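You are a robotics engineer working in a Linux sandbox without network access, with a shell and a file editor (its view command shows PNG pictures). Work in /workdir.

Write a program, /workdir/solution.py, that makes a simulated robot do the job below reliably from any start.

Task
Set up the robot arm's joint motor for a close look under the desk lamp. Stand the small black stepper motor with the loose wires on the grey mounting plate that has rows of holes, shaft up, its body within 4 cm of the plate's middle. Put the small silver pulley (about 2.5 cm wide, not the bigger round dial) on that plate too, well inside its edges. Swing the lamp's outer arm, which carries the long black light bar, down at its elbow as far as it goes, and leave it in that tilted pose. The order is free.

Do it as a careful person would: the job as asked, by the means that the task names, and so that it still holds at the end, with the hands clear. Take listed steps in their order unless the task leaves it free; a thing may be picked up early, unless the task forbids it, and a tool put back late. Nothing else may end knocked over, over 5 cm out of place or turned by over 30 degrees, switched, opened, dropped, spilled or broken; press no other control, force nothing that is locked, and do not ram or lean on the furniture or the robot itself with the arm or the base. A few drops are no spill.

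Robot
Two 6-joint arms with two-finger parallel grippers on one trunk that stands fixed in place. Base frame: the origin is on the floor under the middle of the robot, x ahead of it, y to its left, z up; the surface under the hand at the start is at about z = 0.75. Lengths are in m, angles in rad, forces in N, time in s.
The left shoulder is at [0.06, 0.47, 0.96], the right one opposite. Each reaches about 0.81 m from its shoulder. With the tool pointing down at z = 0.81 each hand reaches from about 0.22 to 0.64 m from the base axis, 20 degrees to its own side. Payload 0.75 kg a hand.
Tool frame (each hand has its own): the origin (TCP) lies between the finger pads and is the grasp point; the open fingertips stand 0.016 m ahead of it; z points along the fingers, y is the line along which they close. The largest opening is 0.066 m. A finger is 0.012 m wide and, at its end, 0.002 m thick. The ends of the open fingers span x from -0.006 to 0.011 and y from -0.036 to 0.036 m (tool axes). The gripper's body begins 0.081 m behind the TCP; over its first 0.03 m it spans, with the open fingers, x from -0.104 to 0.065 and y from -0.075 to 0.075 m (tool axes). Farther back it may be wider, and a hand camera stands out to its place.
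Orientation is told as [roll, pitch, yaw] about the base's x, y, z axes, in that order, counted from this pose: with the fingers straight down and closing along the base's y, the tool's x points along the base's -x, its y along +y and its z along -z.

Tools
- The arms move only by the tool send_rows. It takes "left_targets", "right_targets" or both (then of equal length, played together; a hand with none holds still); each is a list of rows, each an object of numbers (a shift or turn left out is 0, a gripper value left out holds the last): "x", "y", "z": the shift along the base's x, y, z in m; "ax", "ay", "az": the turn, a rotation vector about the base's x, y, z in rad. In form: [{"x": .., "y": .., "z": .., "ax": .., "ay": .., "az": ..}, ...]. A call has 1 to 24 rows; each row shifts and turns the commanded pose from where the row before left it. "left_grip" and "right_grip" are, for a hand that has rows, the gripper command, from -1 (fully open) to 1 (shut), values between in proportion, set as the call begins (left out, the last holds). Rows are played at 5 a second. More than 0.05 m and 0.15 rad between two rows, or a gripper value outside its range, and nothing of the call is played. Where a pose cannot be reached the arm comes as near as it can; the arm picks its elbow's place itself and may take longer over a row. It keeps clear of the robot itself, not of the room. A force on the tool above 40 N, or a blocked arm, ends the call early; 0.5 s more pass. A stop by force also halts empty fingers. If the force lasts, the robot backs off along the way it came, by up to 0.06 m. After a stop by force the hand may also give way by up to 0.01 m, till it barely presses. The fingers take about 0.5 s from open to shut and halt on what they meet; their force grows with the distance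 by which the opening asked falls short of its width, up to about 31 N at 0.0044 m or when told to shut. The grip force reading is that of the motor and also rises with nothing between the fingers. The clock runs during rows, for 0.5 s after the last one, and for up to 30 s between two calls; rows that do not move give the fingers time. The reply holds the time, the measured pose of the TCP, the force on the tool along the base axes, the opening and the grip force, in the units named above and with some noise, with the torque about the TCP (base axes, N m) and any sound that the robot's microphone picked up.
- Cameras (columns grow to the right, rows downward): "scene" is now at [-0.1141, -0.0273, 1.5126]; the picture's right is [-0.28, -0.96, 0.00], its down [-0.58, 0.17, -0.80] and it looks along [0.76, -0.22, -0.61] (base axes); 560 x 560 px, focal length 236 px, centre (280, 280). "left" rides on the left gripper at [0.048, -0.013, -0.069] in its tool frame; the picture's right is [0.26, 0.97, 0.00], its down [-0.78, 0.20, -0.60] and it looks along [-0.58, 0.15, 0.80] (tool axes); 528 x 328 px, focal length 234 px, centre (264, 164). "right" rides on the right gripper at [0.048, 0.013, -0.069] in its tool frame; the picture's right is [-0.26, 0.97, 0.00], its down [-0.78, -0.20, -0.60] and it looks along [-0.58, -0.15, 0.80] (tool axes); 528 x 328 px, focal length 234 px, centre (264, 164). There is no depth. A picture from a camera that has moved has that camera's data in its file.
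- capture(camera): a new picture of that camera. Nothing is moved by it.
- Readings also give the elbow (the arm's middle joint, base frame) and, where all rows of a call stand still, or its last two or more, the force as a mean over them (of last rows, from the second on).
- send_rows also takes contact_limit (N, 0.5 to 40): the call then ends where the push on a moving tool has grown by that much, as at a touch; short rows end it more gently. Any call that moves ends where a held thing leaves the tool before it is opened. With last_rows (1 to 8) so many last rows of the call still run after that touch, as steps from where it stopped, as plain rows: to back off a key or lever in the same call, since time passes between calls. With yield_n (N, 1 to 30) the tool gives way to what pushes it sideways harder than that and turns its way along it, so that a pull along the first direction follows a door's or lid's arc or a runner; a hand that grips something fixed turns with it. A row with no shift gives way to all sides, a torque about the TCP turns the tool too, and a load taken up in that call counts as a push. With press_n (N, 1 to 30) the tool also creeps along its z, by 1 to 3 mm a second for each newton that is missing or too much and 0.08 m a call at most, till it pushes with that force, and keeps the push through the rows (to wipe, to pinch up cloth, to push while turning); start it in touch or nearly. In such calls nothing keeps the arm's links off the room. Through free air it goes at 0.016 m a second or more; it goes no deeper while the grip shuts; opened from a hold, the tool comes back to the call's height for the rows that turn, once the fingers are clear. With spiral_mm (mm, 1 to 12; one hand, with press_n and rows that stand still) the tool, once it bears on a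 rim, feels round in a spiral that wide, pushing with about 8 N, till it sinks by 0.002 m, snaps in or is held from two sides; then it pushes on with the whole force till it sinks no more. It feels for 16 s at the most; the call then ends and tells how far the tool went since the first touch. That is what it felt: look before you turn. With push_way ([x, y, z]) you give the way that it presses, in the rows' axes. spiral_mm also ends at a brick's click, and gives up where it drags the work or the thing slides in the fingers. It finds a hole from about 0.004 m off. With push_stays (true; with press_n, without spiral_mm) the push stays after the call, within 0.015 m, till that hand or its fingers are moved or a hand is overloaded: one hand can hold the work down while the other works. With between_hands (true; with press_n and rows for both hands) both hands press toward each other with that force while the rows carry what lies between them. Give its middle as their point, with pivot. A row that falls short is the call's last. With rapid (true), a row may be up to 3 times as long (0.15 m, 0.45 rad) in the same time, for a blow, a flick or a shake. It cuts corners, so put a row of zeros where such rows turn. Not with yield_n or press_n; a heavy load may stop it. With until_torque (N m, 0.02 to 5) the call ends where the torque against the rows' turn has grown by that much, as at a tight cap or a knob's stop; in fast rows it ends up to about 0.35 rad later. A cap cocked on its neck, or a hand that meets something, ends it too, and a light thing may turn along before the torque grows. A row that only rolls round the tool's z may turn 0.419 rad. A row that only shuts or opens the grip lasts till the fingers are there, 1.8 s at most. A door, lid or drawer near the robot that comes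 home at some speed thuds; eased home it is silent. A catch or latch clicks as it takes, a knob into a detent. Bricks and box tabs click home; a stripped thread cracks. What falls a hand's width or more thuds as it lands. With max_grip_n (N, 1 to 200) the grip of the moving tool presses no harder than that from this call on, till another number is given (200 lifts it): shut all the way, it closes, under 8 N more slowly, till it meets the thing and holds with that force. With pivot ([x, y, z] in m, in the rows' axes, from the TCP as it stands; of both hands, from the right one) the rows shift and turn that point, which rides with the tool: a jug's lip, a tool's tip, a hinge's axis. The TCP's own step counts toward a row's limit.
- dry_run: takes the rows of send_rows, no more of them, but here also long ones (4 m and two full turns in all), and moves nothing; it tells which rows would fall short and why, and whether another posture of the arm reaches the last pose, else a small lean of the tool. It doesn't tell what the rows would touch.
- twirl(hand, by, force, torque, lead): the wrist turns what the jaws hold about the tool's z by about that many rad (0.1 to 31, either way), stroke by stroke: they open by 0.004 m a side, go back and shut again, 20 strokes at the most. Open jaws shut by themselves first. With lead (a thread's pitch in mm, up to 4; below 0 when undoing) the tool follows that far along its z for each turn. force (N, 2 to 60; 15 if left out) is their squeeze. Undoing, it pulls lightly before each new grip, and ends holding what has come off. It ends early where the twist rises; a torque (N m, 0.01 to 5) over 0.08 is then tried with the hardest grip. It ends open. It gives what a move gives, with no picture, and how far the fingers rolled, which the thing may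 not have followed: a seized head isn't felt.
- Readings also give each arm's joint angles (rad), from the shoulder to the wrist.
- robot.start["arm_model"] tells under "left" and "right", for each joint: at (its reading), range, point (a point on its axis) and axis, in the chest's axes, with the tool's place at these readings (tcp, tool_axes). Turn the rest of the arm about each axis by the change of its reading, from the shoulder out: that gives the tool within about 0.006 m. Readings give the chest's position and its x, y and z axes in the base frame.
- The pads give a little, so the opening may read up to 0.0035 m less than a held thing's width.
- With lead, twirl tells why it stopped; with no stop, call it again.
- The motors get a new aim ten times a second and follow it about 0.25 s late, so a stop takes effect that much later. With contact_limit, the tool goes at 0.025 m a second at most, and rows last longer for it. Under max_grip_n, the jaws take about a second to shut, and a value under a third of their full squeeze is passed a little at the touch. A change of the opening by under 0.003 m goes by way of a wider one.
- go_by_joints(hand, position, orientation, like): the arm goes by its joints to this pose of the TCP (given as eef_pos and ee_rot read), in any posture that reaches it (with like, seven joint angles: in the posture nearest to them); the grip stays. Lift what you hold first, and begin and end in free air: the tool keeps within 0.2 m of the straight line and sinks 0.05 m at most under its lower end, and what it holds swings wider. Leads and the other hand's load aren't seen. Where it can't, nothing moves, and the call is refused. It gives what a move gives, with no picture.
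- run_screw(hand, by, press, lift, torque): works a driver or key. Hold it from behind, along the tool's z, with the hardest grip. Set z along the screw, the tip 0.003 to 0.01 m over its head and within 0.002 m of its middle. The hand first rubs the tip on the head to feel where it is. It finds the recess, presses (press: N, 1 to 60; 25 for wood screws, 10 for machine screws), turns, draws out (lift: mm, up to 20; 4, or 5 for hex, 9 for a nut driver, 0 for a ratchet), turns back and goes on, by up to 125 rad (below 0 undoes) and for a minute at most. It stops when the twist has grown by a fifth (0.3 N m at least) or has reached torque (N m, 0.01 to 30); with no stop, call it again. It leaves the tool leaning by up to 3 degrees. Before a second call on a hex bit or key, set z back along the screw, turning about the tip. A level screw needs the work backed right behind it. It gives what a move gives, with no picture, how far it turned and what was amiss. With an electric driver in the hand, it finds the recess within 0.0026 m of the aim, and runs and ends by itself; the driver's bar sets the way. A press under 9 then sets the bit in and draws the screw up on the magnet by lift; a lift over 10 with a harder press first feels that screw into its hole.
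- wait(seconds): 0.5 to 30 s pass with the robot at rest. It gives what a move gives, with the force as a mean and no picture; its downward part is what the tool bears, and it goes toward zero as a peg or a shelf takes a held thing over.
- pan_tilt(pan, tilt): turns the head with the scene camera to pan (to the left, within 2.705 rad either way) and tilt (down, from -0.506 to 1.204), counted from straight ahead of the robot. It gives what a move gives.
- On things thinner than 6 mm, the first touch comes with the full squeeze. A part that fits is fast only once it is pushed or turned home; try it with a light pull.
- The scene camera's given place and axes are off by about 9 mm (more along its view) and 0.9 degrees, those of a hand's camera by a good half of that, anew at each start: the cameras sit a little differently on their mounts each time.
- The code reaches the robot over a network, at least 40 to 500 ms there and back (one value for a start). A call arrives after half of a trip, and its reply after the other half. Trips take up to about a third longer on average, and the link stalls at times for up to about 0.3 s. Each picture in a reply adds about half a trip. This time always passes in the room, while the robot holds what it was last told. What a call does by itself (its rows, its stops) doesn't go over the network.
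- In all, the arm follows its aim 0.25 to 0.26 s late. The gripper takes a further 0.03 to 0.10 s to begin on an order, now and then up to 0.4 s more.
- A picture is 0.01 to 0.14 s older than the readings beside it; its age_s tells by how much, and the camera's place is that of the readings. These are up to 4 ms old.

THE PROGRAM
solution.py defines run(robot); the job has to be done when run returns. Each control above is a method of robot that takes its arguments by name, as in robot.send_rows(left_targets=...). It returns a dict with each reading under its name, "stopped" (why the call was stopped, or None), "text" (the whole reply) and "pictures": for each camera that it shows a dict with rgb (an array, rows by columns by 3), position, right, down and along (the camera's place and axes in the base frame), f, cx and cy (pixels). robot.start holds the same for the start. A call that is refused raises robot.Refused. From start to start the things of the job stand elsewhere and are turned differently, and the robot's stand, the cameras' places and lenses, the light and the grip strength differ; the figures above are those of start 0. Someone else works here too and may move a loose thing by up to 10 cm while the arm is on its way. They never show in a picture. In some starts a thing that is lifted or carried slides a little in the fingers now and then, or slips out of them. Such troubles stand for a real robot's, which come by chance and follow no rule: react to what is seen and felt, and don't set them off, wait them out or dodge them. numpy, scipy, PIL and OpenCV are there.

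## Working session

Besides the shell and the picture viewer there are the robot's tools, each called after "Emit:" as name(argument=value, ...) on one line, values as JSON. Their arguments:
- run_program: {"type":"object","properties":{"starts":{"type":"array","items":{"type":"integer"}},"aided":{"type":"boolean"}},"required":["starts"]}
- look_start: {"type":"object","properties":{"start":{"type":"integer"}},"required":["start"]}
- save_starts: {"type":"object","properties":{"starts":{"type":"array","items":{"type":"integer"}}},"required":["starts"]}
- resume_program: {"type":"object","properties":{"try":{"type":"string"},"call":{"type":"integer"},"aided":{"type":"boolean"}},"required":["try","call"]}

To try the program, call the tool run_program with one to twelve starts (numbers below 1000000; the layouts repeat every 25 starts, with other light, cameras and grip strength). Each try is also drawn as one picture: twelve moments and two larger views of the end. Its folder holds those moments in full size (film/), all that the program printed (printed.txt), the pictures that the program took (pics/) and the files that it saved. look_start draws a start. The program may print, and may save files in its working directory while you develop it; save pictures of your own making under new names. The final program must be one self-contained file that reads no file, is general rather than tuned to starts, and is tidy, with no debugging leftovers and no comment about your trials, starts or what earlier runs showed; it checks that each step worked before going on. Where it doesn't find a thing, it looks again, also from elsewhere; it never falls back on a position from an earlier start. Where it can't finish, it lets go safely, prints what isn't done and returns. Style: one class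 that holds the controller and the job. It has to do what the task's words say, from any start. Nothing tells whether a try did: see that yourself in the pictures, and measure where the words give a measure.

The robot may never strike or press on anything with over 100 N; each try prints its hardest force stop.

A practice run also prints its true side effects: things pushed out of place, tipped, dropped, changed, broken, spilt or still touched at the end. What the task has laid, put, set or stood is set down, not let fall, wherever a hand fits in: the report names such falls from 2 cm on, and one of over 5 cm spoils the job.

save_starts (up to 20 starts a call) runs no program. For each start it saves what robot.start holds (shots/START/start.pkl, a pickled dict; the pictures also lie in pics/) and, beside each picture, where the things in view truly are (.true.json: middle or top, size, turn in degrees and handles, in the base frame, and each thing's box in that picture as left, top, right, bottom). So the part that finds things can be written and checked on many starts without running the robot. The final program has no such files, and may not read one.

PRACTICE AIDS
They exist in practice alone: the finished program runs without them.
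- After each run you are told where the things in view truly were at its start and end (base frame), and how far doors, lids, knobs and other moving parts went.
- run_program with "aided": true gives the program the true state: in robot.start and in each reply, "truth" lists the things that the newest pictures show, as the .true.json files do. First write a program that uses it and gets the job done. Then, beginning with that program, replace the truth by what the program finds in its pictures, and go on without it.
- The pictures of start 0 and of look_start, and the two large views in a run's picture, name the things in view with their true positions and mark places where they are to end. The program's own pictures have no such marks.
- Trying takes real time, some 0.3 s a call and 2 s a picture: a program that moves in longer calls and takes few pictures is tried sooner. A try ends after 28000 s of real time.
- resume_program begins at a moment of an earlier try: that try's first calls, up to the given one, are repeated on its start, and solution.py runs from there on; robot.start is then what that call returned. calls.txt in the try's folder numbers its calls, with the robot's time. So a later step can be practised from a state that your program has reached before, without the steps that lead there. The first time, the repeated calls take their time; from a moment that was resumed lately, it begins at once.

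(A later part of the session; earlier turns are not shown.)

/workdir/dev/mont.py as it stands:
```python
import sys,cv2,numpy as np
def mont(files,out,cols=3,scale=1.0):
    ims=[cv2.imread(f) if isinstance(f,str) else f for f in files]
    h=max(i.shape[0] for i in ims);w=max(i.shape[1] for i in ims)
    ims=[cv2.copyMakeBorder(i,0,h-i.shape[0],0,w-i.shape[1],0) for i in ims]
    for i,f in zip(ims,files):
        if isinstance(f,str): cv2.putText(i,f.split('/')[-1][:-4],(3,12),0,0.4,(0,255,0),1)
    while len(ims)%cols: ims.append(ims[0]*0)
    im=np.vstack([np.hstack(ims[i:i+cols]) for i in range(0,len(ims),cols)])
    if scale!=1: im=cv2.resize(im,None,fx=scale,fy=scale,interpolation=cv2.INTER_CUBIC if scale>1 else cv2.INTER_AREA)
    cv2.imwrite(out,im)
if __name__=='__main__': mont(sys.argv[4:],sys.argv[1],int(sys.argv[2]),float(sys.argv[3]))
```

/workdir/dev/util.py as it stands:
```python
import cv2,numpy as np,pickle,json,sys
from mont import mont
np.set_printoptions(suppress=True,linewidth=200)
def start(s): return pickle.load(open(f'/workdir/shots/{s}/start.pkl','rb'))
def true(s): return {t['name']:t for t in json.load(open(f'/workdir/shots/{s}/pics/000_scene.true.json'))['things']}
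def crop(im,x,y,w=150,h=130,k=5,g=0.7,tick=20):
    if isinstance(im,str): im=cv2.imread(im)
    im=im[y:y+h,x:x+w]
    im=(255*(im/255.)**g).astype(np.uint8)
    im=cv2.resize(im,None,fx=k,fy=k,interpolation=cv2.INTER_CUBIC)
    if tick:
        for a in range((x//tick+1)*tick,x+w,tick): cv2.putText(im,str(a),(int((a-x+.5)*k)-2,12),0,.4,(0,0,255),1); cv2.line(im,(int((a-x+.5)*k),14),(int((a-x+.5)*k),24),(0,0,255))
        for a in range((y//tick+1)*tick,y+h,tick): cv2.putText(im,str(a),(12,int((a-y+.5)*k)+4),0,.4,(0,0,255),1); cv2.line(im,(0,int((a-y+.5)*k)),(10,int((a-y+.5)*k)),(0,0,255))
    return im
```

Emit:
run_program(starts=[1,2,3,6,15,17], aided=true)

```text
start 1: the program ran to its end; ended at 117 s after 80 calls; force stops 0; side effects: none; picture: runs/008_start1/film.png
truly, at the start (base frame, m): stepper motor middle [0.353, 0.006, 0.766], turned 100.0 degrees; mounting plate top [0.576, -0.097, 0.766], turned -90.0 degrees; large pulley middle [0.259, -0.225, 0.757], turned 96.0 degrees; lamp head middle [0.509, -0.298, 1.253], turned to -25.0 degrees (shut -25.0, open 25.0); nut middle [0.325, -0.615, 0.754], turned -90.0 degrees; bolt middle [0.25, -0.62, 0.759], turned -10.0 degrees; steel parts dish middle [0.31, 0.66, 0.771], turned -90.0 degrees; run switch middle [0.317, -0.711, 0.794], turned to -22.0 degrees (shut -22.0, open 22.0); upper door latch middle [0.679, -0.465, 0.934], turned to 0.0 degrees (shut 0.0, open 90.0); washer middle [0.37, -0.62, 0.751], turned -90.0 degrees; nut middle [0.335, -0.645, 0.754], turned -70.0 degrees; bolt middle [0.24, -0.655, 0.759], turned 7.0 degrees
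truly, at the end (base frame, m): stepper motor middle [0.606, -0.055, 0.782], turned 37.0 degrees; mounting plate top [0.576, -0.097, 0.766], turned -90.0 degrees; large pulley middle [0.551, -0.168, 0.773], turned 78.0 degrees; lamp head middle [0.584, -0.298, 1.106], turned to 25.0 degrees (shut -25.0, open 25.0); bolt middle [0.25, -0.62, 0.759], turned -10.0 degrees; nut middle [0.325, -0.615, 0.754], turned -90.0 degrees; steel parts dish middle [0.31, 0.66, 0.771], turned -90.0 degrees; bolt middle [0.24, -0.655, 0.759], turned 7.0 degrees; nut middle [0.335, -0.645, 0.754], turned -70.0 degrees; washer middle [0.37, -0.62, 0.751], turned -90.0 degrees; run switch middle [0.317, -0.711, 0.794], turned to -22.0 degrees (shut -22.0, open 22.0); washer middle [0.39, -0.65, 0.751], turned -90.0 degrees; motor test jig middle [0.335, -0.76, 0.78], turned -90.0 degrees; test disc middle [0.335, -0.8, 0.822], turned to -0.0 degrees (shut 0.0, open 360.0); supply lead middle [0.52, -0.631, 0.753]; kitchen scale tare button middle [0.234, 0.805, 0.769], slid to -0.0 (shut 0.0, open 0.002)
truly, parts that move: lamp head turns from -25 (shut) to 25 (open) degrees: -25 at the start, -25 to 25 on the way, 25 at the end; run switch turns from -22 (shut) to 22 (open) degrees: -22 at the start, -22 to -22 on the way, -22 at the end; upper door latch turns from 0 (shut) to 90 (open) degrees: 0 at the start, 0 to 0 on the way, 0 at the end; kitchen scale tare button slides from 0 (shut) to 2 (open) mm: -0 at the start, -0 to -0 on the way, -0 at the end; test disc turns from 0 (shut) to 360 (open) degrees: -0 at the start, -0 to -0 on the way, -0 at the end; motor shaft turns from 0 (shut) to 360 (open) degrees: 0 at the start, 0 to 0 on the way, 0 at the end; right ctrl key slides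 from 0 (shut) to 4 (open) mm: -0 at the start, -0 to -0 on the way, -0 at the end; left arrow key slides from 0 (shut) to 4 (open) mm: -0 at the start, -0 to -0 on the way, -0 at the end
-9.5, 7.2] 0.0345 [ 0.62  0.9   1.12  0.03  0.66 -0.07]
   truth z 0.766 4 expected 0.7912 0.7912
out      r 76.8 [ 0.53  -0.133  0.854] e [ 0.9 -1.4  0.4] F [17.0, 13.2, -4.9] 0.0661 [ 0.61  0.62  1.42  0.05  0.64 -0.09]
RESULT motor [0.00035109 0.00252114 0.        ] 0
park     r 81.3 [ 0.27 -0.5   0.98] e [-0.8  0.7  8.6] F [14.2, -1.0, 2.8] 0.0661 [-0.14 -0.48  2.27  0.    1.33 -0.15]
lamp1    r 85.6 [ 0.368 -0.219  1.241] e [-3.  -2.4 -4.1] F [-4.1, -12.4, -12.4] 0.0661 [ 1.06 -0.2   1.49 -0.83  1.34  1.05]
lamp2    r 87.5 [ 0.388 -0.219  1.301] e [ 0.   0.1 -1.6] F [-8.3, -11.8, -16.2] 0.0661 [ 1.   -0.09  1.16 -0.8   1.43  0.84]
lamp3    r 90.2 [ 0.498 -0.219  1.301] e [2.5 0.  1.2] F [-11.4, -9.3, -11.2] 0.0661 [ 0.78  0.05  1.14 -0.89  1.04  0.87]
arc      r 96.2 [ 0.544 -0.219  1.142] e [-1.3  3.4  8.6] F [1.4, 6.3, 11.1] 0.0655 [ 0.73  0.11  1.76 -1.81  0.74  1.93]
a34.0    r 97.2 [ 0.541 -0.219  1.145] e [ 0.9 -2.  -1. ] F [9.4, 12.5, 2.6] 0.0656 [ 0.72  0.11  1.76 -1.76  0.74  1.92]
a35.3    r 98.3 [ 0.544 -0.219  1.141] e [ 1.3 -1.2 -5.5] F [-3.2, -0.8, 6.3] 0.0657 [ 0.72  0.12  1.77 -1.78  0.74  1.94]
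a37.6    r 99.4 [ 0.55  -0.219  1.134] e [ 0.3  0.3 -3.1] F [-1.4, 1.2, 8.0] 0.0657 [ 0.71  0.15  1.77 -1.84  0.75  2.01]
a39.3    r 100.5 [ 0.554 -0.219  1.13 ] e [-0.6  1.3 -1. ] F [-6.4, -0.4, 5.2] 0.0657 [ 0.71  0.16  1.77 -1.87  0.75  2.03]
a40.4    r 101.7 [ 0.557 -0.219  1.127] e [ 0.1  2.3 -1. ] F [-2.3, 2.0, 6.3] 0.0657 [ 0.7   0.18  1.77 -1.92  0.75  2.07]
a41.6    r 102.8 [ 0.56  -0.219  1.123] e [-1.5  2.5  1.3] F [-7.7, -2.6, 4.5] 0.0659 [ 0.7   0.18  1.77 -1.94  0.76  2.09]
a42.1    r 103.8 [ 0.562 -0.219  1.122] e [-0.3 -0.1  0.5] F [-13.3, -4.3, 1.2] 0.0658 [ 0.69  0.19  1.77 -1.95  0.76  2.1 ]
a42.9    r 104.9 [ 0.564 -0.219  1.12 ] e [-1.5  0.   2.8] F [-22.1, -8.8, 2.7] 0.0661 [ 0.69  0.19  1.77 -1.96  0.76  2.12]
a43.1    r 106.0 [ 0.564 -0.219  1.119] e [-1.2  0.4  4.3] F [-23.5, -7.6, 4.7] 0.0662 [ 0.69  0.2   1.76 -1.96  0.76  2.12]
a43.1    r 107.0 [ 0.564 -0.219  1.119] e [-0.7  0.5  4.5] F [-25.7, -5.9, 5.8] 0.0662 [ 0.69  0.2   1.76 -1.97  0.76  2.11]
away     r 109.9 [ 0.414 -0.218  1.164] e [  5.6  -7.2 -10.3] F [10.3, 11.9, 1.5] 0.0662 [ 1.   -0.16  2.07 -1.72  1.03  1.96]
         r 114.2 [ 0.27 -0.5   1.06] e [-1.1  3.  -0.6] F [-9.1, 2.9, -10.5] 0.0662 [-0.19 -0.7   2.2   0.07  1.34 -0.22]
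park     r 115.9 [ 0.27 -0.5   0.98] e [ 1.7 -3.   0. ] F [0.5, -2.1, 7.0] 0.0662 [-0.15 -0.45  2.28 -0.    1.31 -0.14]

start 2: the program ran to its end; ended at 130 s after 110 calls; force stops 0; side effects: none; picture: runs/008_start2/film.png
truly, at the start (base frame, m): stepper motor middle [0.355, 0.112, 0.766], turned -84.0 degrees; mounting plate top [0.626, -0.097, 0.766], turned -90.0 degrees; large pulley middle [0.367, -0.226, 0.757], turned -51.0 degrees; lamp head middle [0.559, -0.298, 1.253], turned to -25.0 degrees (shut -25.0, open 25.0); bolt middle [0.3, -0.62, 0.759], turned -10.0 degrees; nut middle [0.375, -0.615, 0.754], turned -90.0 degrees; bolt middle [0.29, -0.655, 0.759], turned 7.0 degrees; steel parts dish middle [0.36, 0.66, 0.771], turned -90.0 degrees; nut middle [0.385, -0.645, 0.754], turned -70.0 degrees
truly, at the end (base frame, m): stepper motor middle [0.66, -0.055, 0.782], turned 39.0 degrees; mounting plate top [0.626, -0.097, 0.766], turned -90.0 degrees; large pulley middle [0.604, -0.174, 0.773], turned -62.0 degrees; lamp head middle [0.632, -0.298, 1.105], turned to 24.5 degrees (shut -25.0, open 25.0); bolt middle [0.3, -0.62, 0.759], turned -10.0 degrees; bolt middle [0.29, -0.655, 0.759], turned 7.0 degrees; nut middle [0.375, -0.615, 0.754], turned -90.0 degrees; nut middle [0.385, -0.645, 0.754], turned -70.0 degrees; steel parts dish middle [0.36, 0.66, 0.771], turned -90.0 degrees; washer middle [0.42, -0.62, 0.751], turned -90.0 degrees; washer middle [0.44, -0.65, 0.751], turned -90.0 degrees; motor test jig middle [0.385, -0.76, 0.78], turned -90.0 degrees; test disc middle [0.385, -0.8, 0.822], turned to -0.0 degrees (shut 0.0, open 360.0); supply lead middle [0.57, -0.631, 0.753]; supply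 lead middle [0.612, -0.616, 0.753]; kitchen scale middle [0.37, 0.86, 0.759], turned -90.0 degrees
truly, parts that move: lamp head turns from -25 (shut) to 25 (open) degrees: -25 at the start, -25 to 25 on the way, 24.5 at the end; kitchen scale tare button slides from 0 (shut) to 2 (open) mm: -0 at the start, -0 to -0 on the way, -0 at the end; test disc turns from 0 (shut) to 360 (open) degrees: -0 at the start, -0 to -0 on the way, -0 at the end; upper door latch turns from 0 (shut) to 90 (open) degrees: 0 at the start, 0 to 0 on the way, 0 at the end; down arrow key slides from 0 (shut) to 4 (open) mm: -0 at the start, -0 to -0 on the way, -0 at the end; left arrow key slides from 0 (shut) to 4 (open) mm: -0 at the start, -0 to -0 on the way, -0 at the end; right ctrl key slides from 0 (shut) to 4 (open) mm: -0 at the start, -0 to -0 on the way, -0 at the end; menu key slides from 0 (shut) to 4 (open) mm: -0 at the start, -0 to -0 on the way, -0 at the end
 1.38  0.74]
lamp3    r 105.7 [ 0.548 -0.219  1.301] e [-0.2  1.5  0.8] F [-12.9, -10.3, -12.6] 0.0659 [ 0.7   0.2   0.94 -0.81  1.02  0.76]
arc      r 110.9 [ 0.594 -0.219  1.142] e [ 0.6 -0.7  4.1] F [-0.9, 0.5, 8.1] 0.066 [ 0.64  0.24  1.59 -1.79  0.66  1.91]
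a35.2    r 111.7 [ 0.594 -0.219  1.142] e [ 0.1 -1.7  0.6] F [-0.4, -1.1, 5.4] 0.0663 [ 0.64  0.24  1.6  -1.78  0.66  1.9 ]
a36.1    r 112.5 [ 0.596 -0.219  1.139] e [ 0.3 -1.4  1.3] F [-9.4, -6.8, 3.3] 0.0658 [ 0.64  0.25  1.6  -1.8   0.66  1.91]
a36.9    r 113.2 [ 0.598 -0.219  1.137] e [ 0.4 -1.5  0.4] F [-2.8, -0.4, 7.0] 0.0657 [ 0.64  0.26  1.6  -1.82  0.66  1.93]
a37.9    r 114.0 [ 0.601 -0.219  1.134] e [ 0.6 -1.2  0.1] F [-0.3, 0.0, 8.1] 0.0656 [ 0.63  0.27  1.6  -1.85  0.66  1.97]
a39.0    r 114.8 [ 0.603 -0.219  1.131] e [ 0.4 -1.2  0.3] F [-10.3, -8.3, 3.4] 0.0657 [ 0.63  0.28  1.59 -1.86  0.66  1.98]
a40.0    r 115.6 [ 0.606 -0.219  1.128] e [-0.4 -1.3  1.1] F [-9.0, -8.8, 5.3] 0.0656 [ 0.63  0.28  1.59 -1.88  0.67  2.  ]
a40.7    r 116.4 [ 0.608 -0.219  1.126] e [ 0.7 -1.3 -0.5] F [-9.4, -6.0, 4.8] 0.0655 [ 0.62  0.3   1.59 -1.91  0.68  2.03]
a41.9    r 117.2 [ 0.611 -0.219  1.122] e [ 0.7 -0.2  0.2] F [-7.8, -6.2, 4.0] 0.0654 [ 0.62  0.31  1.59 -1.94  0.66  2.05]
a43.0    r 117.9 [ 0.614 -0.219  1.119] e [-0.7 -0.7  1.1] F [-6.7, -8.5, 7.1] 0.0658 [ 0.62  0.32  1.59 -1.96  0.67  2.07]
a43.7    r 118.7 [ 0.616 -0.219  1.118] e [-0.8 -0.6  0.6] F [-10.9, -7.6, 6.0] 0.0657 [ 0.61  0.33  1.59 -1.97  0.68  2.09]
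a44.4    r 119.5 [ 0.618 -0.219  1.116] e [ 0.3 -0.6 -0.2] F [-8.7, -8.7, 6.0] 0.0655 [ 0.61  0.34  1.58 -1.99  0.68  2.11]
a45.5    r 120.3 [ 0.621 -0.219  1.113] e [-1.4 -0.3  1.5] F [-18.8, -12.0, 4.6] 0.0651 [ 0.61  0.34  1.58 -2.    0.68  2.12]
a46.0    r 121.3 [ 0.622 -0.219  1.112] e [0.1 2.1 3. ] F [-13.3, -9.0, 7.7] 0.0654 [ 0.61  0.36  1.57 -2.01  0.68  2.13]
a46.5    r 122.1 [ 0.624 -0.219  1.111] e [-1.   2.1  4.1] F [-1.6, -0.9, 14.8] 0.0655 [ 0.61  0.36  1.57 -2.04  0.69  2.15]
a46.6    r 122.8 [ 0.624 -0.219  1.11 ] e [-1.2  1.9  3.7] F [-2.5, -0.3, 13.6] 0.0658 [ 0.61  0.36  1.57 -2.03  0.68  2.16]
away     r 125.2 [ 0.473 -0.217  1.154] e [  4.5   3.6 -45.9] F [12.5, 10.4, -2.2] 0.0659 [ 0.86  0.02  2.   -1.83  0.9   2.  ]
         r 128.9 [ 0.27 -0.5   1.06] e [ 1.6 -0.6  1.5] F [-6.4, 2.9, -8.5] 0.0659 [-0.2  -0.69  2.18  0.07  1.35 -0.22]
park     r 130.3 [ 0.27 -0.5   0.98] e [ 0.1 -1.  -1.9] F [-0.7, -1.6, 6.6] 0.0659 [-0.14 -0.45  2.28 -0.    1.31 -0.14]

start 3: the program ran to its end; ended at 130 s after 113 calls; force stops 0; side effects: none; picture: runs/008_start3/film.png
truly, at the start (base frame, m): stepper motor middle [0.365, 0.202, 0.766], turned 110.0 degrees; mounting plate top [0.626, -0.097, 0.766], turned -90.0 degrees; large pulley middle [0.465, -0.265, 0.757], turned 119.0 degrees; lamp head middle [0.559, -0.298, 1.253], turned to -25.0 degrees (shut -25.0, open 25.0); bolt middle [0.3, -0.62, 0.759], turned -10.0 degrees; nut middle [0.375, -0.615, 0.754], turned -90.0 degrees; steel parts dish middle [0.36, 0.66, 0.771], turned -90.0 degrees; bolt middle [0.29, -0.655, 0.759], turned 7.0 degrees; run switch middle [0.367, -0.711, 0.794], turned to -22.0 degrees (shut -22.0, open 22.0)
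truly, at the end (base frame, m): stepper motor middle [0.659, -0.057, 0.782], turned 37.0 degrees; mounting plate top [0.626, -0.097, 0.766], turned -90.0 degrees; large pulley middle [0.606, -0.168, 0.773], turned 118.0 degrees; lamp head middle [0.633, -0.298, 1.104], turned to 24.9 degrees (shut -25.0, open 25.0); bolt middle [0.3, -0.62, 0.759], turned -10.0 degrees; bolt middle [0.29, -0.655, 0.759], turned 7.0 degrees; nut middle [0.375, -0.615, 0.754], turned -90.0 degrees; steel parts dish middle [0.36, 0.66, 0.771], turned -90.0 degrees; washer middle [0.42, -0.62, 0.751], turned -90.0 degrees; run switch middle [0.367, -0.711, 0.794], turned to -22.0 degrees (shut -22.0, open 22.0); motor test jig middle [0.385, -0.76, 0.78], turned -90.0 degrees; test disc middle [0.385, -0.8, 0.822], turned to -0.0 degrees (shut 0.0, open 360.0); supply lead middle [0.57, -0.631, 0.753]; supply lead middle [0.612, -0.616, 0.753]; kitchen scale middle [0.37, 0.86, 0.759], turned -90.0 degrees
truly, parts that move: lamp head turns from -25 (shut) to 25 (open) degrees: -25 at the start, -25 to 25 on the way, 24.9 at the end; run switch turns from -22 (shut) to 22 (open) degrees: -22 at the start, -22 to -22 on the way, -22 at the end; kitchen scale tare button slides from 0 (shut) to 2 (open) mm: -0 at the start, -0 to -0 on the way, -0 at the end; motor shaft turns from 0 (shut) to 360 (open) degrees: -0 at the start, -0 to -0 on the way, 0 at the end; test disc turns from 0 (shut) to 360 (open) degrees: -0 at the start, -0 to -0 on the way, -0 at the end; right arrow key slides from 0 (shut) to 4 (open) mm: -0 at the start, -0 to -0 on the way, -0 at the end; down arrow key slides from 0 (shut) to 4 (open) mm: -0 at the start, -0 to -0 on the way, -0 at the end; left arrow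 key slides from 0 (shut) to 4 (open) mm: -0 at the start, -0 to -0 on the way, -0 at the end
0.853] e [ 0.6 -1.1  4.4] F [21.7, 14.2, -2.3] 0.0657 [ 0.57  0.75  1.17  0.04  0.78 -0.09]
RESULT motor [0.00335109 0.00052114 0.        ] 0
park     r 101.0 [ 0.27 -0.5   0.98] e [-1.2  0.  13.2] F [11.9, -1.2, 3.9] 0.0657 [-0.14 -0.49  2.26 -0.    1.34 -0.15]
lamp1    r 104.6 [ 0.418 -0.219  1.241] e [-2.   1.1 -7.8] F [-7.1, -11.3, -11.5] 0.0657 [ 0.92 -0.11  1.41 -0.77  1.22  0.96]
lamp2    r 106.0 [ 0.438 -0.219  1.301] e [ 1.5 -2.7 -3.1] F [-9.9, -12.3, -17.2] 0.0657 [ 0.87  0.02  1.03 -0.72  1.37  0.74]
lamp3    r 108.0 [ 0.548 -0.219  1.301] e [2.2 0.4 3.5] F [-16.1, -12.5, -15.5] 0.0657 [ 0.7   0.2   0.94 -0.79  1.01  0.75]
arc      r 113.4 [ 0.594 -0.219  1.142] e [-0.   7.9  5.5] F [1.9, 5.1, 8.9] 0.065 [ 0.65  0.25  1.58 -1.8   0.65  1.9 ]
a34.8    r 114.2 [ 0.593 -0.219  1.143] e [ 1.7 -5.   0.1] F [14.0, 13.1, 2.5] 0.0653 [ 0.64  0.23  1.6  -1.76  0.65  1.87]
a36.1    r 115.0 [ 0.596 -0.219  1.139] e [ 1.4 -4.3  1.7] F [0.3, -1.8, 8.4] 0.0661 [ 0.64  0.25  1.6  -1.81  0.67  1.92]
a37.0    r 115.8 [ 0.598 -0.219  1.136] e [ 1.2 -4.2  1.6] F [-0.6, -3.9, 8.1] 0.0661 [ 0.63  0.25  1.6  -1.81  0.65  1.92]
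a37.9    r 116.7 [ 0.601 -0.219  1.134] e [ 0.2 -3.1  2. ] F [-7.8, -15.1, 4.3] 0.0661 [ 0.63  0.26  1.6  -1.84  0.67  1.94]
a38.5    r 117.6 [ 0.602 -0.219  1.132] e [-1.3  7.8 -0.8] F [-2.0, -6.9, 6.9] 0.0661 [ 0.64  0.28  1.6  -1.87  0.65  2.  ]
a39.4    r 118.5 [ 0.605 -0.219  1.129] e [-3.   7.9  1.1] F [-10.2, -7.5, 3.0] 0.065 [ 0.64  0.28  1.59 -1.87  0.66  1.98]
a39.7    r 119.3 [ 0.605 -0.219  1.129] e [ 1.3 -0.1 -1.6] F [0.0, 3.5, 7.9] 0.0651 [ 0.63  0.29  1.59 -1.87  0.66  2.  ]
a41.2    r 120.2 [ 0.609 -0.219  1.124] e [ 1.3 -4.   1. ] F [0.9, 4.4, 11.1] 0.0656 [ 0.62  0.3   1.59 -1.92  0.67  2.04]
a42.3    r 121.0 [ 0.612 -0.219  1.121] e [ 0.5 -3.7  3.5] F [-18.5, -10.5, 3.9] 0.0658 [ 0.62  0.31  1.59 -1.94  0.68  2.05]
a42.7    r 121.9 [ 0.613 -0.219  1.12 ] e [ 0.3 -2.3  4.5] F [-17.5, -8.2, 7.2] 0.0658 [ 0.61  0.31  1.58 -1.95  0.67  2.06]
a42.9    r 122.7 [ 0.614 -0.219  1.12 ] e [ 0.4 -1.6  5.7] F [-7.1, -5.6, 10.9] 0.0658 [ 0.61  0.31  1.58 -1.97  0.67  2.09]
away     r 125.1 [ 0.464 -0.221  1.165] e [  0.2   1.3 -17.5] F [11.7, 10.0, 1.7] 0.0656 [ 0.88 -0.06  1.99 -1.79  0.9   2.  ]
         r 128.8 [ 0.27 -0.5   1.06] e [ 0.7  1.8 -1.6] F [-8.5, 2.4, -9.9] 0.0656 [-0.19 -0.68  2.19  0.06  1.35 -0.21]
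park     r 130.2 [ 0.27 -0.5   0.98] e [ 0.5 -0.2  2.4] F [1.6, -1.5, 8.1] 0.0656 [-0.14 -0.46  2.28 -0.    1.32 -0.13]

start 6: the program ran to its end; ended at 130 s after 104 calls; force stops 0; side effects: none; picture: runs/008_start6/film.png
truly, at the start (base frame, m): stepper motor middle [0.244, 0.054, 0.766], turned -98.0 degrees; mounting plate top [0.576, -0.097, 0.766], turned -90.0 degrees; large pulley middle [0.246, -0.109, 0.757], turned -52.0 degrees; lamp head middle [0.509, -0.298, 1.253], turned to -25.0 degrees (shut -25.0, open 25.0); nut middle [0.325, -0.615, 0.754], turned -90.0 degrees; bolt middle [0.25, -0.62, 0.759], turned -10.0 degrees; washer middle [0.37, -0.62, 0.751], turned -90.0 degrees; steel parts dish middle [0.31, 0.66, 0.771], turned -90.0 degrees; upper door latch middle [0.679, -0.465, 0.934], turned to 0.0 degrees (shut 0.0, open 90.0); nut middle [0.335, -0.645, 0.754], turned -70.0 degrees; bolt middle [0.24, -0.655, 0.759], turned 7.0 degrees
truly, at the end (base frame, m): stepper motor middle [0.604, -0.049, 0.782], turned 38.0 degrees; mounting plate top [0.576, -0.097, 0.766], turned -90.0 degrees; large pulley middle [0.246, -0.109, 0.757], turned -52.0 degrees; lamp head middle [0.583, -0.298, 1.104], turned to 25.0 degrees (shut -25.0, open 25.0); bolt middle [0.25, -0.62, 0.759], turned -10.0 degrees; nut middle [0.325, -0.615, 0.754], turned -90.0 degrees; bolt middle [0.24, -0.655, 0.759], turned 7.0 degrees; nut middle [0.335, -0.645, 0.754], turned -70.0 degrees; washer middle [0.37, -0.62, 0.751], turned -90.0 degrees; steel parts dish middle [0.31, 0.66, 0.771], turned -90.0 degrees; run switch middle [0.317, -0.711, 0.794], turned to -22.0 degrees (shut -22.0, open 22.0); washer middle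 [0.39, -0.65, 0.751], turned -90.0 degrees; motor test jig middle [0.335, -0.76, 0.78], turned -90.0 degrees; test disc middle [0.335, -0.8, 0.822], turned to -0.0 degrees (shut 0.0, open 360.0); supply lead middle [0.52, -0.631, 0.753]; supply lead middle [0.562, -0.616, 0.753]
truly, parts that move: lamp head turns from -25 (shut) to 25 (open) degrees: -25 at the start, -25 to 25 on the way, 25 at the end; upper door latch turns from 0 (shut) to 90 (open) degrees: 0 at the start, 0 to 0 on the way, 0 at the end; kitchen scale tare button slides from 0 (shut) to 2 (open) mm: -0 at the start, -0 to -0 on the way, -0 at the end; test disc turns from 0 (shut) to 360 (open) degrees: -0 at the start, -0 to -0 on the way, -0 at the end; motor shaft turns from 0 (shut) to 360 (open) degrees: 0 at the start, 0 to 0 on the way, -0 at the end; space key slides from 0 (shut) to 4 (open) mm: -0 at the start, -0 to -0 on the way, -0 at the end; ctrl key slides from 0 (shut) to 4 (open) mm: -0 at the start, -0 to -0 on the way, -0 at the end; letter a key slides from 0 (shut) to 4 (open) mm: -0 at the start, -0 to -0 on the way, -0 at the end
04  1.17 -0.9   1.03  0.88]
arc      r 108.9 [ 0.544 -0.219  1.142] e [1.  0.2 6.3] F [-1.2, 1.7, 7.9] 0.0658 [ 0.72  0.12  1.76 -1.8   0.74  1.94]
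a34.8    r 109.7 [ 0.543 -0.219  1.143] e [1.  0.3 4.4] F [12.5, 5.6, 12.6] 0.066 [ 0.72  0.12  1.76 -1.8   0.74  1.92]
a35.1    r 110.5 [ 0.544 -0.219  1.142] e [-0.3 -0.5  0.7] F [11.9, 6.6, 12.2] 0.066 [ 0.72  0.12  1.76 -1.79  0.74  1.93]
a35.9    r 111.3 [ 0.546 -0.219  1.14 ] e [-0.4 -0.8 -0.3] F [4.8, -0.3, 12.0] 0.0661 [ 0.72  0.12  1.77 -1.8   0.74  1.96]
a36.9    r 112.2 [ 0.548 -0.219  1.137] e [ 0.2 -1.1 -1.2] F [3.0, 0.4, 11.5] 0.0661 [ 0.71  0.13  1.77 -1.83  0.74  1.99]
a38.1    r 113.0 [ 0.551 -0.219  1.133] e [-0.2 -0.9 -1.3] F [-0.9, -3.6, 8.7] 0.0661 [ 0.71  0.15  1.77 -1.85  0.74  1.99]
a39.3    r 113.8 [ 0.554 -0.219  1.13 ] e [ 0.4 -0.9 -1.4] F [-6.9, -7.9, 6.6] 0.0661 [ 0.7   0.16  1.77 -1.88  0.75  2.04]
a40.7    r 114.6 [ 0.558 -0.219  1.126] e [-0.5  0.9  0.1] F [-10.8, -10.0, 3.3] 0.0661 [ 0.7   0.17  1.77 -1.92  0.75  2.08]
a41.6    r 115.4 [ 0.56  -0.219  1.123] e [-0.3  1.5  0.1] F [-10.9, -8.8, 3.4] 0.0661 [ 0.7   0.18  1.77 -1.94  0.76  2.09]
a42.5    r 116.2 [ 0.563 -0.219  1.121] e [-0.7  1.4 -0. ] F [-11.6, -9.7, 2.7] 0.0661 [ 0.7   0.19  1.77 -1.95  0.76  2.1 ]
a43.4    r 117.0 [ 0.565 -0.219  1.119] e [-1.   1.4  0.5] F [-13.1, -8.8, 3.4] 0.0661 [ 0.69  0.2   1.76 -1.96  0.76  2.12]
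a44.1    r 117.8 [ 0.567 -0.219  1.117] e [-0.3  0.9  0.2] F [-8.3, -5.6, 5.4] 0.066 [ 0.69  0.21  1.76 -1.99  0.77  2.15]
a45.0    r 118.6 [ 0.57  -0.219  1.114] e [ 0.7  0.6 -0.3] F [-7.4, -1.7, 4.6] 0.0657 [ 0.68  0.22  1.76 -2.01  0.76  2.17]
a46.2    r 119.4 [ 0.573 -0.219  1.111] e [-0.7 -0.1  1. ] F [-12.4, -7.1, 5.4] 0.0654 [ 0.68  0.24  1.76 -2.03  0.78  2.18]
a46.9    r 120.2 [ 0.575 -0.219  1.11 ] e [-1.5  0.   2.4] F [-21.0, -8.2, 3.5] 0.0656 [ 0.68  0.24  1.76 -2.03  0.78  2.18]
a47.2    r 121.0 [ 0.576 -0.219  1.109] e [0.2 0.  4. ] F [-17.3, -4.6, 6.0] 0.0656 [ 0.67  0.24  1.75 -2.06  0.78  2.21]
a47.6    r 121.8 [ 0.577 -0.219  1.108] e [-0.6 -0.2  4.7] F [-18.4, -5.6, 8.2] 0.0658 [ 0.67  0.24  1.75 -2.05  0.77  2.2 ]
away     r 124.2 [ 0.426 -0.219  1.153] e [  4.9  -6.5 -17.7] F [11.3, 12.7, 0.1] 0.066 [ 0.96 -0.11  2.1  -1.81  1.02  2.07]
         r 127.8 [ 0.27 -0.5   1.06] e [-2.4  2.4  0.1] F [-8.0, 3.1, -9.7] 0.066 [-0.2  -0.7   2.19  0.07  1.36 -0.22]
park     r 129.3 [ 0.27 -0.5   0.98] e [ 1.7 -2.2  0.7] F [0.7, -0.4, 8.8] 0.066 [-0.14 -0.45  2.28 -0.01  1.31 -0.14]

start 15: the program ran to its end; ended at 125 s after 110 calls; force stops 0; side effects: none; picture: runs/008_start15/film.png
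truly, at the start (base frame, m): stepper motor middle [0.361, 0.102, 0.766], turned 154.0 degrees; mounting plate top [0.676, -0.147, 0.766], turned -90.0 degrees; large pulley middle [0.533, -0.332, 0.757], turned -15.0 degrees; lamp head middle [0.609, -0.348, 1.253], turned to -25.0 degrees (shut -25.0, open 25.0); steel parts dish middle [0.41, 0.61, 0.771], turned -90.0 degrees; bolt middle [0.35, -0.67, 0.759], turned -10.0 degrees
truly, at the end (base frame, m): stepper motor middle [0.711, -0.105, 0.782], turned 30.0 degrees; mounting plate top [0.676, -0.147, 0.766], turned -90.0 degrees; large pulley middle [0.65, -0.222, 0.773], turned -12.0 degrees; lamp head middle [0.683, -0.348, 1.104], turned to 25.0 degrees (shut -25.0, open 25.0); bolt middle [0.35, -0.67, 0.759], turned -10.0 degrees; steel parts dish middle [0.41, 0.61, 0.771], turned -90.0 degrees; bolt middle [0.34, -0.705, 0.759], turned 7.0 degrees; nut middle [0.425, -0.665, 0.754], turned -90.0 degrees; washer middle [0.47, -0.67, 0.751], turned -90.0 degrees; washer middle [0.49, -0.7, 0.751], turned -90.0 degrees; motor test jig middle [0.435, -0.81, 0.78], turned -90.0 degrees; test disc middle [0.435, -0.85, 0.822], turned to -0.0 degrees (shut 0.0, open 360.0); kitchen scale middle [0.42, 0.81, 0.759], turned -90.0 degrees; supply lead middle [0.62, -0.681, 0.753]
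truly, parts that move: lamp head turns from -25 (shut) to 25 (open) degrees: -25 at the start, -25 to 25 on the way, 25 at the end; kitchen scale tare button slides from 0 (shut) to 2 (open) mm: -0 at the start, -0 to -0 on the way, -0 at the end; test disc turns from 0 (shut) to 360 (open) degrees: -0 at the start, -0 to -0 on the way, -0 at the end; right arrow key slides from 0 (shut) to 4 (open) mm: -0 at the start, -0 to -0 on the way, -0 at the end; down arrow key slides from 0 (shut) to 4 (open) mm: -0 at the start, -0 to -0 on the way, -0 at the end; left arrow key slides from 0 (shut) to 4 (open) mm: -0 at the start, -0 to -0 on the way, -0 at the end; up arrow key slides from 0 (shut) to 4 (open) mm: -0 at the start, -0 to -0 on the way, -0 at the end; right ctrl key slides from 0 (shut) to 4 (open) mm: -0 at the start, -0 to -0 on the way, -0 at the end
 1.27  0.59]
lamp3    r 100.7 [ 0.598 -0.269  1.301] e [ 1.4 -1.4  0.1] F [-16.9, -8.4, -14.8] 0.0657 [ 0.52  0.25  0.87 -0.63  0.92  0.6 ]
arc      r 105.8 [ 0.644 -0.269  1.142] e [-1.  -1.2  5.7] F [1.6, 1.8, 8.3] 0.0657 [ 0.48  0.28  1.52 -1.86  0.5   1.93]
a34.6    r 106.6 [ 0.643 -0.269  1.143] e [ 0.5 -1.8  2.6] F [-8.9, -6.4, 3.1] 0.0657 [ 0.48  0.28  1.52 -1.83  0.5   1.9 ]
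a35.2    r 107.4 [ 0.644 -0.269  1.142] e [ 0.4 -1.5  2. ] F [-2.0, -1.2, 7.7] 0.0657 [ 0.48  0.29  1.52 -1.83  0.5   1.9 ]
a35.8    r 108.2 [ 0.646 -0.269  1.14 ] e [ 0.4 -0.5 -0.8] F [6.8, 0.4, 10.6] 0.0657 [ 0.48  0.3   1.52 -1.85  0.5   1.93]
a37.0    r 108.9 [ 0.649 -0.269  1.136] e [-0.5 -0.3  0.6] F [3.3, -0.9, 10.2] 0.0657 [ 0.48  0.31  1.52 -1.9   0.5   1.99]
a37.8    r 109.7 [ 0.651 -0.269  1.134] e [-0.1 -0.5 -0. ] F [-10.0, -8.0, 3.6] 0.0657 [ 0.48  0.32  1.52 -1.92  0.51  1.99]
a38.8    r 110.5 [ 0.653 -0.269  1.131] e [-0.1 -0.5  0.2] F [-6.1, -5.0, 5.8] 0.0657 [ 0.47  0.33  1.52 -1.95  0.51  2.04]
a39.8    r 111.3 [ 0.655 -0.269  1.128] e [-0.8 -0.3  0.7] F [-11.8, -8.6, 4.7] 0.0657 [ 0.47  0.34  1.52 -1.96  0.52  2.04]
a40.5    r 112.0 [ 0.657 -0.269  1.126] e [ 0.5 -0.5 -0.6] F [-12.2, -6.8, 4.0] 0.0657 [ 0.47  0.35  1.5  -1.97  0.52  2.04]
a41.7    r 112.8 [ 0.661 -0.269  1.123] e [ 0.6 -0.5 -0.3] F [2.0, 0.1, 9.5] 0.0657 [ 0.46  0.36  1.51 -2.04  0.52  2.12]
a42.9    r 113.6 [ 0.664 -0.269  1.12 ] e [-1.3 -0.5  1.4] F [-12.9, -8.0, 4.7] 0.0657 [ 0.46  0.37  1.51 -2.05  0.53  2.12]
a43.4    r 114.5 [ 0.665 -0.269  1.119] e [ 0.5 -0.5 -0.5] F [-11.8, -6.8, 5.1] 0.0657 [ 0.46  0.38  1.5  -2.08  0.53  2.15]
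a44.6    r 115.3 [ 0.668 -0.269  1.115] e [ 0.1 -0.3 -0. ] F [-10.6, -6.3, 5.6] 0.0657 [ 0.46  0.39  1.49 -2.09  0.53  2.16]
a45.6    r 116.2 [ 0.671 -0.269  1.113] e [-1.2  0.2  2.5] F [-15.9, -5.5, 8.1] 0.0657 [ 0.46  0.4   1.49 -2.12  0.54  2.21]
a45.9    r 117.0 [ 0.672 -0.269  1.112] e [-1.8  0.7  2.2] F [-25.7, -10.6, 3.9] 0.0657 [ 0.46  0.4   1.49 -2.12  0.54  2.18]
a46.2    r 118.0 [ 0.673 -0.269  1.111] e [-1.5  0.7  4.7] F [-32.0, -6.5, 8.1] 0.0657 [ 0.45  0.41  1.48 -2.14  0.54  2.21]
away     r 120.2 [ 0.522 -0.268  1.156] e [  0.7   2.8 -18.5] F [13.3, 8.3, 0.4] 0.0657 [ 0.66 -0.02  1.98 -1.99  0.71  2.16]
         r 123.9 [ 0.27 -0.5   1.06] e [-2.1  2.6  5.5] F [-4.6, 1.7, -6.7] 0.0657 [-0.18 -0.71  2.19  0.05  1.35 -0.2 ]
park     r 125.3 [ 0.27 -0.5   0.98] e [ 3.9 -3.6 -6.9] F [1.0, -1.5, 6.7] 0.0657 [-0.16 -0.42  2.28  0.    1.3  -0.16]

start 17: the program ran to its end; ended at 177 s after 107 calls; force stops 0; side effects: none; picture: runs/008_start17/film.png
truly, at the start (base frame, m): stepper motor middle [0.415, 0.042, 0.766], turned 153.0 degrees; mounting plate top [0.626, -0.197, 0.766], turned -90.0 degrees; large pulley middle [0.404, -0.308, 0.757], turned -134.0 degrees; lamp head middle [0.559, -0.398, 1.253], turned to -25.0 degrees (shut -25.0, open 25.0); steel parts dish middle [0.36, 0.56, 0.771], turned -90.0 degrees
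truly, at the end (base frame, m): stepper motor middle [0.662, -0.167, 0.782], turned 27.0 degrees; mounting plate top [0.626, -0.197, 0.766], turned -90.0 degrees; large pulley middle [0.605, -0.274, 0.773], turned -126.0 degrees; lamp head middle [0.634, -0.398, 1.106], turned to 25.0 degrees (shut -25.0, open 25.0); steel parts dish middle [0.36, 0.56, 0.771], turned -90.0 degrees; kitchen scale tare button middle [0.284, 0.705, 0.769], slid to -0.0 (shut 0.0, open 0.002); bolt middle [0.3, -0.72, 0.759], turned -10.0 degrees; nut middle [0.375, -0.715, 0.754], turned -90.0 degrees; bolt middle [0.29, -0.755, 0.759], turned 7.0 degrees; kitchen scale middle [0.37, 0.76, 0.759], turned -90.0 degrees; run switch middle [0.367, -0.811, 0.794], turned to -22.0 degrees (shut -22.0, open 22.0); motor test jig middle [0.385, -0.86, 0.78], turned -90.0 degrees; supply lead middle [0.57, -0.731, 0.753]; test disc middle [0.385, -0.9, 0.822], turned to -0.0 degrees (shut 0.0, open 360.0)
truly, parts that move: lamp head turns from -25 (shut) to 25 (open) degrees: -25 at the start, -25 to 25 on the way, 25 at the end; kitchen scale tare button slides from 0 (shut) to 2 (open) mm: -0 at the start, -0 to -0 on the way, -0 at the end; run switch turns from -22 (shut) to 22 (open) degrees: -22 at the start, -22 to -22 on the way, -22 at the end; motor shaft turns from 0 (shut) to 360 (open) degrees: 0 at the start, 0 to 0 on the way, -0 at the end; left arrow key slides from 0 (shut) to 4 (open) mm: -0 at the start, -0 to -0 on the way, -0 at the end; right ctrl key slides from 0 (shut) to 4 (open) mm: -0 at the start, -0 to -0 on the way, -0 at the end; down arrow key slides from 0 (shut) to 4 (open) mm: -0 at the start, -0 to -0 on the way, -0 at the end; menu key slides from 0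 (shut) to 4 (open) mm: -0 at the start, -0 to -0 on the way, -0 at the end
.6] 0.0343 [ 0.44  0.86  1.2   0.05  0.61 -0.09]
   truth z 0.766 1 expected 0.7911 0.7914
out      r 133.5 [ 0.573 -0.227  0.853] e [1.7 0.6 2.1] F [16.3, 8.5, -6.3] 0.0662 [ 0.44  0.59  1.48  0.04  0.61 -0.09]
RESULT motor [-0.00049889 -0.00281679  0.        ] 0
park     r 138.1 [ 0.27 -0.5   0.98] e [-1.  -0.1  9.5] F [10.4, -1.3, 2.8] 0.0662 [-0.14 -0.48  2.27  0.    1.33 -0.15]
lamp1    r 142.3 [ 0.418 -0.319  1.241] e [ 0.2 -0.4 -2.4] F [-8.1, -6.1, -8.5] 0.0662 [ 0.66 -0.34  1.61 -0.61  1.09  0.73]
lamp2    r 144.8 [ 0.438 -0.319  1.301] e [-1.5  0.4 -3.3] F [-9.0, -5.9, -14.1] 0.0662 [ 0.63 -0.22  1.3  -0.55  1.22  0.58]
lamp3    r 147.9 [ 0.548 -0.319  1.301] e [ 1.7 -0.2  0.5] F [-12.7, -5.4, -10.5] 0.0662 [ 0.47 -0.02  1.24 -0.63  0.81  0.62]
arc      r 154.2 [ 0.594 -0.319  1.142] e [-0.6  2.8  8.7] F [1.9, 3.3, 9.4] 0.0658 [ 0.43  0.07  1.81 -2.06  0.48  2.13]
a34.0    r 155.5 [ 0.592 -0.319  1.145] e [-0.1 -2.1  2.7] F [16.4, 7.8, 3.7] 0.0655 [ 0.42  0.06  1.81 -2.    0.46  2.08]
a34.4    r 156.8 [ 0.592 -0.319  1.144] e [ 2.6 -1.6 -8.8] F [0.6, -1.3, 8.0] 0.0662 [ 0.42  0.09  1.81 -1.99  0.48  2.09]
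a37.7    r 158.0 [ 0.6   -0.319  1.134] e [ 0.2  0.9 -3.3] F [-1.1, 0.4, 5.9] 0.0662 [ 0.42  0.11  1.82 -2.13  0.49  2.22]
a39.4    r 159.2 [ 0.604 -0.319  1.129] e [-0.4  1.8 -1.6] F [-17.3, -4.6, -0.6] 0.0662 [ 0.41  0.13  1.82 -2.17  0.5   2.25]
a40.6    r 160.5 [ 0.608 -0.319  1.126] e [-0.3  1.9  0.5] F [-17.1, -3.8, -0.5] 0.0661 [ 0.41  0.14  1.81 -2.21  0.52  2.3 ]
a41.5    r 161.8 [ 0.61  -0.319  1.124] e [-0.3  0.8  1.5] F [-17.4, -2.8, 1.4] 0.0658 [ 0.41  0.15  1.81 -2.24  0.52  2.32]
a42.1    r 163.0 [ 0.612 -0.319  1.122] e [-0.3  0.3  1.3] F [-14.9, -3.5, 1.7] 0.0658 [ 0.4   0.16  1.81 -2.25  0.52  2.34]
a42.8    r 164.2 [ 0.614 -0.319  1.12 ] e [-0.7 -0.3  1.8] F [-16.1, -3.3, 1.9] 0.0657 [ 0.4   0.17  1.81 -2.26  0.54  2.35]
a43.4    r 165.4 [ 0.615 -0.319  1.119] e [-0.9  0.1  4. ] F [-21.2, -2.7, 4.5] 0.0662 [ 0.4   0.17  1.81 -2.28  0.55  2.37]
a43.4    r 166.7 [ 0.615 -0.319  1.118] e [-0.9 -0.2  3.9] F [-26.1, -4.7, 3.0] 0.0659 [ 0.4   0.17  1.8  -2.27  0.55  2.35]
away     r 170.1 [ 0.464 -0.319  1.162] e [ 1.9 -5.6 -6.3] F [11.8, 6.2, 0.5] 0.0659 [ 0.62 -0.29  2.2  -1.95  0.69  2.08]
         r 174.5 [ 0.27 -0.5   1.06] e [ 0.6  3.8 -3.5] F [-6.6, 2.6, -8.3] 0.0659 [-0.18 -0.68  2.2   0.06  1.35 -0.21]
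park     r 176.3 [ 0.27 -0.5   0.98] e [ 1.3 -2.4 -1.3] F [0.6, -1.9, 7.1] 0.0659 [-0.15 -0.45  2.28 -0.    1.31 -0.14]
```

```bash
cd /workdir; sed -n 3,14p runs/008_start6/printed.txt | cut -c1-130; grep -hE "MOVED|STOP|opening|truth z|RESULT" runs/008_start{1,2,3,6,15,17}/printed.txt | cut -c1-70 | paste -sd'|' | sed 's/  */ /g; s/truth z/z/g; s/0000*[0-9]*//g' | cut -c1-2500; cd dev; python3 - <<'EOF'
from util import *
ims=[]
for s in (6,2):
    log=pickle.load(open(f'../runs/008_start{s}/log.pkl','rb'))
    for e in log:
        if e['camera']!='scene' and (e['tag'].startswith('pulley') or (s==2 and e['tag'].startswith('motor') and e['camera']=='right')) and not(s==6 and len(ims)>=5):
            im=e['pic']['rgb'][...,::-1].copy(); cv2.putText(im,f"{s} {e['tag']}",(5,320),0,.7,(0,255,0),2); ims.append(im)
mont(ims[:20],'../v/a.png',4,.7)
EOF
```

```text
view     r 7.0 [ 0.231 -0.138  0.9  ] e [-0.8  0.9 -2.4] F [-6.8, -13.7, -2.0] 0.0663 [ 1.09  0.18  1.9   0.01  1.07 -0.  ]
PLAN pulley right [1.1  0.3  0.55 0.3 ] [ 0.551 -0.172  0.766]
in0.08   r 8.4 [ 0.225 -0.15   0.842] e [ 1.4  2.4 -0.2] F [5.7, 13.8, -6.2] 0.0663 [ 1.1   0.13  2.25 -0.01  0.47 -0.  ]
in0.035  r 10.0 [ 0.236 -0.129  0.803] e [ 1.9 -3.1  8.2] F [-4.5, -11.7, 7.9] 0.0658 [ 1.08  0.26  2.21  0.01  0.36 -0.  ]
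in0.008  r 11.0 [ 0.242 -0.116  0.779] e [ -4.6 -15.7  31.7] F [-2.8, -10.8, 8.3] 0.0658 [ 1.08  0.26  2.21  0.01  0.36 -0.  ]
in0.0    r 11.8 [ 0.244 -0.112  0.772] e [ -6.4 -19.3  38.7] F [-2.0, -9.5, 8.6] 0.0658 [ 1.08  0.26  2.21  0.01  0.36 -0.  ]
opening 0.0
lift     r 14.9 [ 0.236 -0.131  0.838] e [-1.  -3.4  0.9] F [-1.5, -1.6, -11.6] 0.0 [ 1.09  0.17  2.2  -0.01  0.47  0.02]
   truth z 0.75 0
carry    r 20.1 [ 0.548 -0.174  0.838] e [-0.7 -4.3 -5.8] F [-19.1, -10.8, 0.5] 0.0 [ 0.54  0.7   1.31 -0.    0.85  0.  ]
   truth z 0.75 0
out      r 24.1 [ 0.512 -0.2    0.903] e [-0.2 -0.8 -0.6] F [17.5, 11.3, -2.8] 0.0657 [ 0.54  0.47  1.45  0.    0.93 -0.  ]
opening 0.0238| z 0.783 0| z 0.775 5| z 0.766 0 expected 0.787 0.7853|RESULT pulley [1.11022302e-16 4.e-03 0.e+00] 0|opening 0.0345| z 0.776 1| z 0.78 4| z 0.766 4 expected 0.7912 0.7912|RESULT motor [0. 0.00252114 0. ] 0|opening 0.0235| z 0.78 1| z 0.775 1| z 0.766 0 expected 0.7879 0.7876|RESULT pulley [ 0.003 -0.002 0. ] 0|opening 0.0342| z 0.781 0| z 0.769 1| z 0.747 2 expected 0.7723 0.7791|RESULT motor [ 0. -0.01210689 0. ] 0|opening 0.0345| z 0.768 1| z 0.786 1| z 0.766 1 expected 0.7904 0.7901|RESULT motor [0.00585469 0.00133779 0. ] 0|MOVED 0.035 [-0.06 -0.019 0. ]|opening 0.0238| z 0.783 1| z 0.775 3| z 0.766 3 expected 0.7877 0.7864|RESULT pulley [0.005 0.004 0. ] 0|opening 0.0349| z 0.778 0| z 0.775 1| z 0.749 2 expected 0.7743 0.7747|RESULT motor [ 0.00287552 -0.00407449 0. ] 0|opening 0.0349| z 0.772 1| z 0.78 1| z 0.766 2 expected 0.7924 0.7931|RESULT motor [0.00335109 0. 0. ] 0|opening 0.0| z 0.75 0| z 0.75 0|RESULT pulley [-0.305 0.063 -0.016] 0|opening 0.0348| z 0.777 1| z 0.775 6| z 0.748 4 expected 0.7783 0.7809|RESULT motor [ 0.00387552 -0.00907449 0. ] 0|opening 0.0345| z 0.771 1| z 0.784 1| z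 0.766 2 expected 0.7908 0.7908|RESULT motor [-0. 0.00792291 0. ] 0|opening 0.0235| z 0.781 1| z 0.772 1| z 0.766 0 expected 0.7879 0.7895|RESULT pulley [-1.e-03 -2.77555756e-17 0.e+00] 0|opening 0.0342| z 0.773 2| z 0.777 3| z 0.75 0 expected 0.7727 0.7766|RESULT motor [0.0022847 0. 0. ] 0|opening 0.0344| z 0.772 1| z 0.783 0| z 0.765 1 expected 0.7914 0.7902|RESULT motor [0. 0.00706041 0. ] 0|opening 0.0241| z 0.783 0| z 0.773 2| z 0.766 1 expected 0.7867 0.7864|RESULT pulley [ 0.004 -0.002 0. ] 0|opening 0.0347| z 0.772 1| z 0.778 6| z 0.75 0 expected 0.7739 0.7717|RESULT motor [0.0019693 0.00123231 0. ] 0|opening 0.0343| z 0.772 2| z 0.782 1| z 0.766 1 expected 0.7911 0.7914|RESULT motor [-0. -0.00281679 0. ] 0
```

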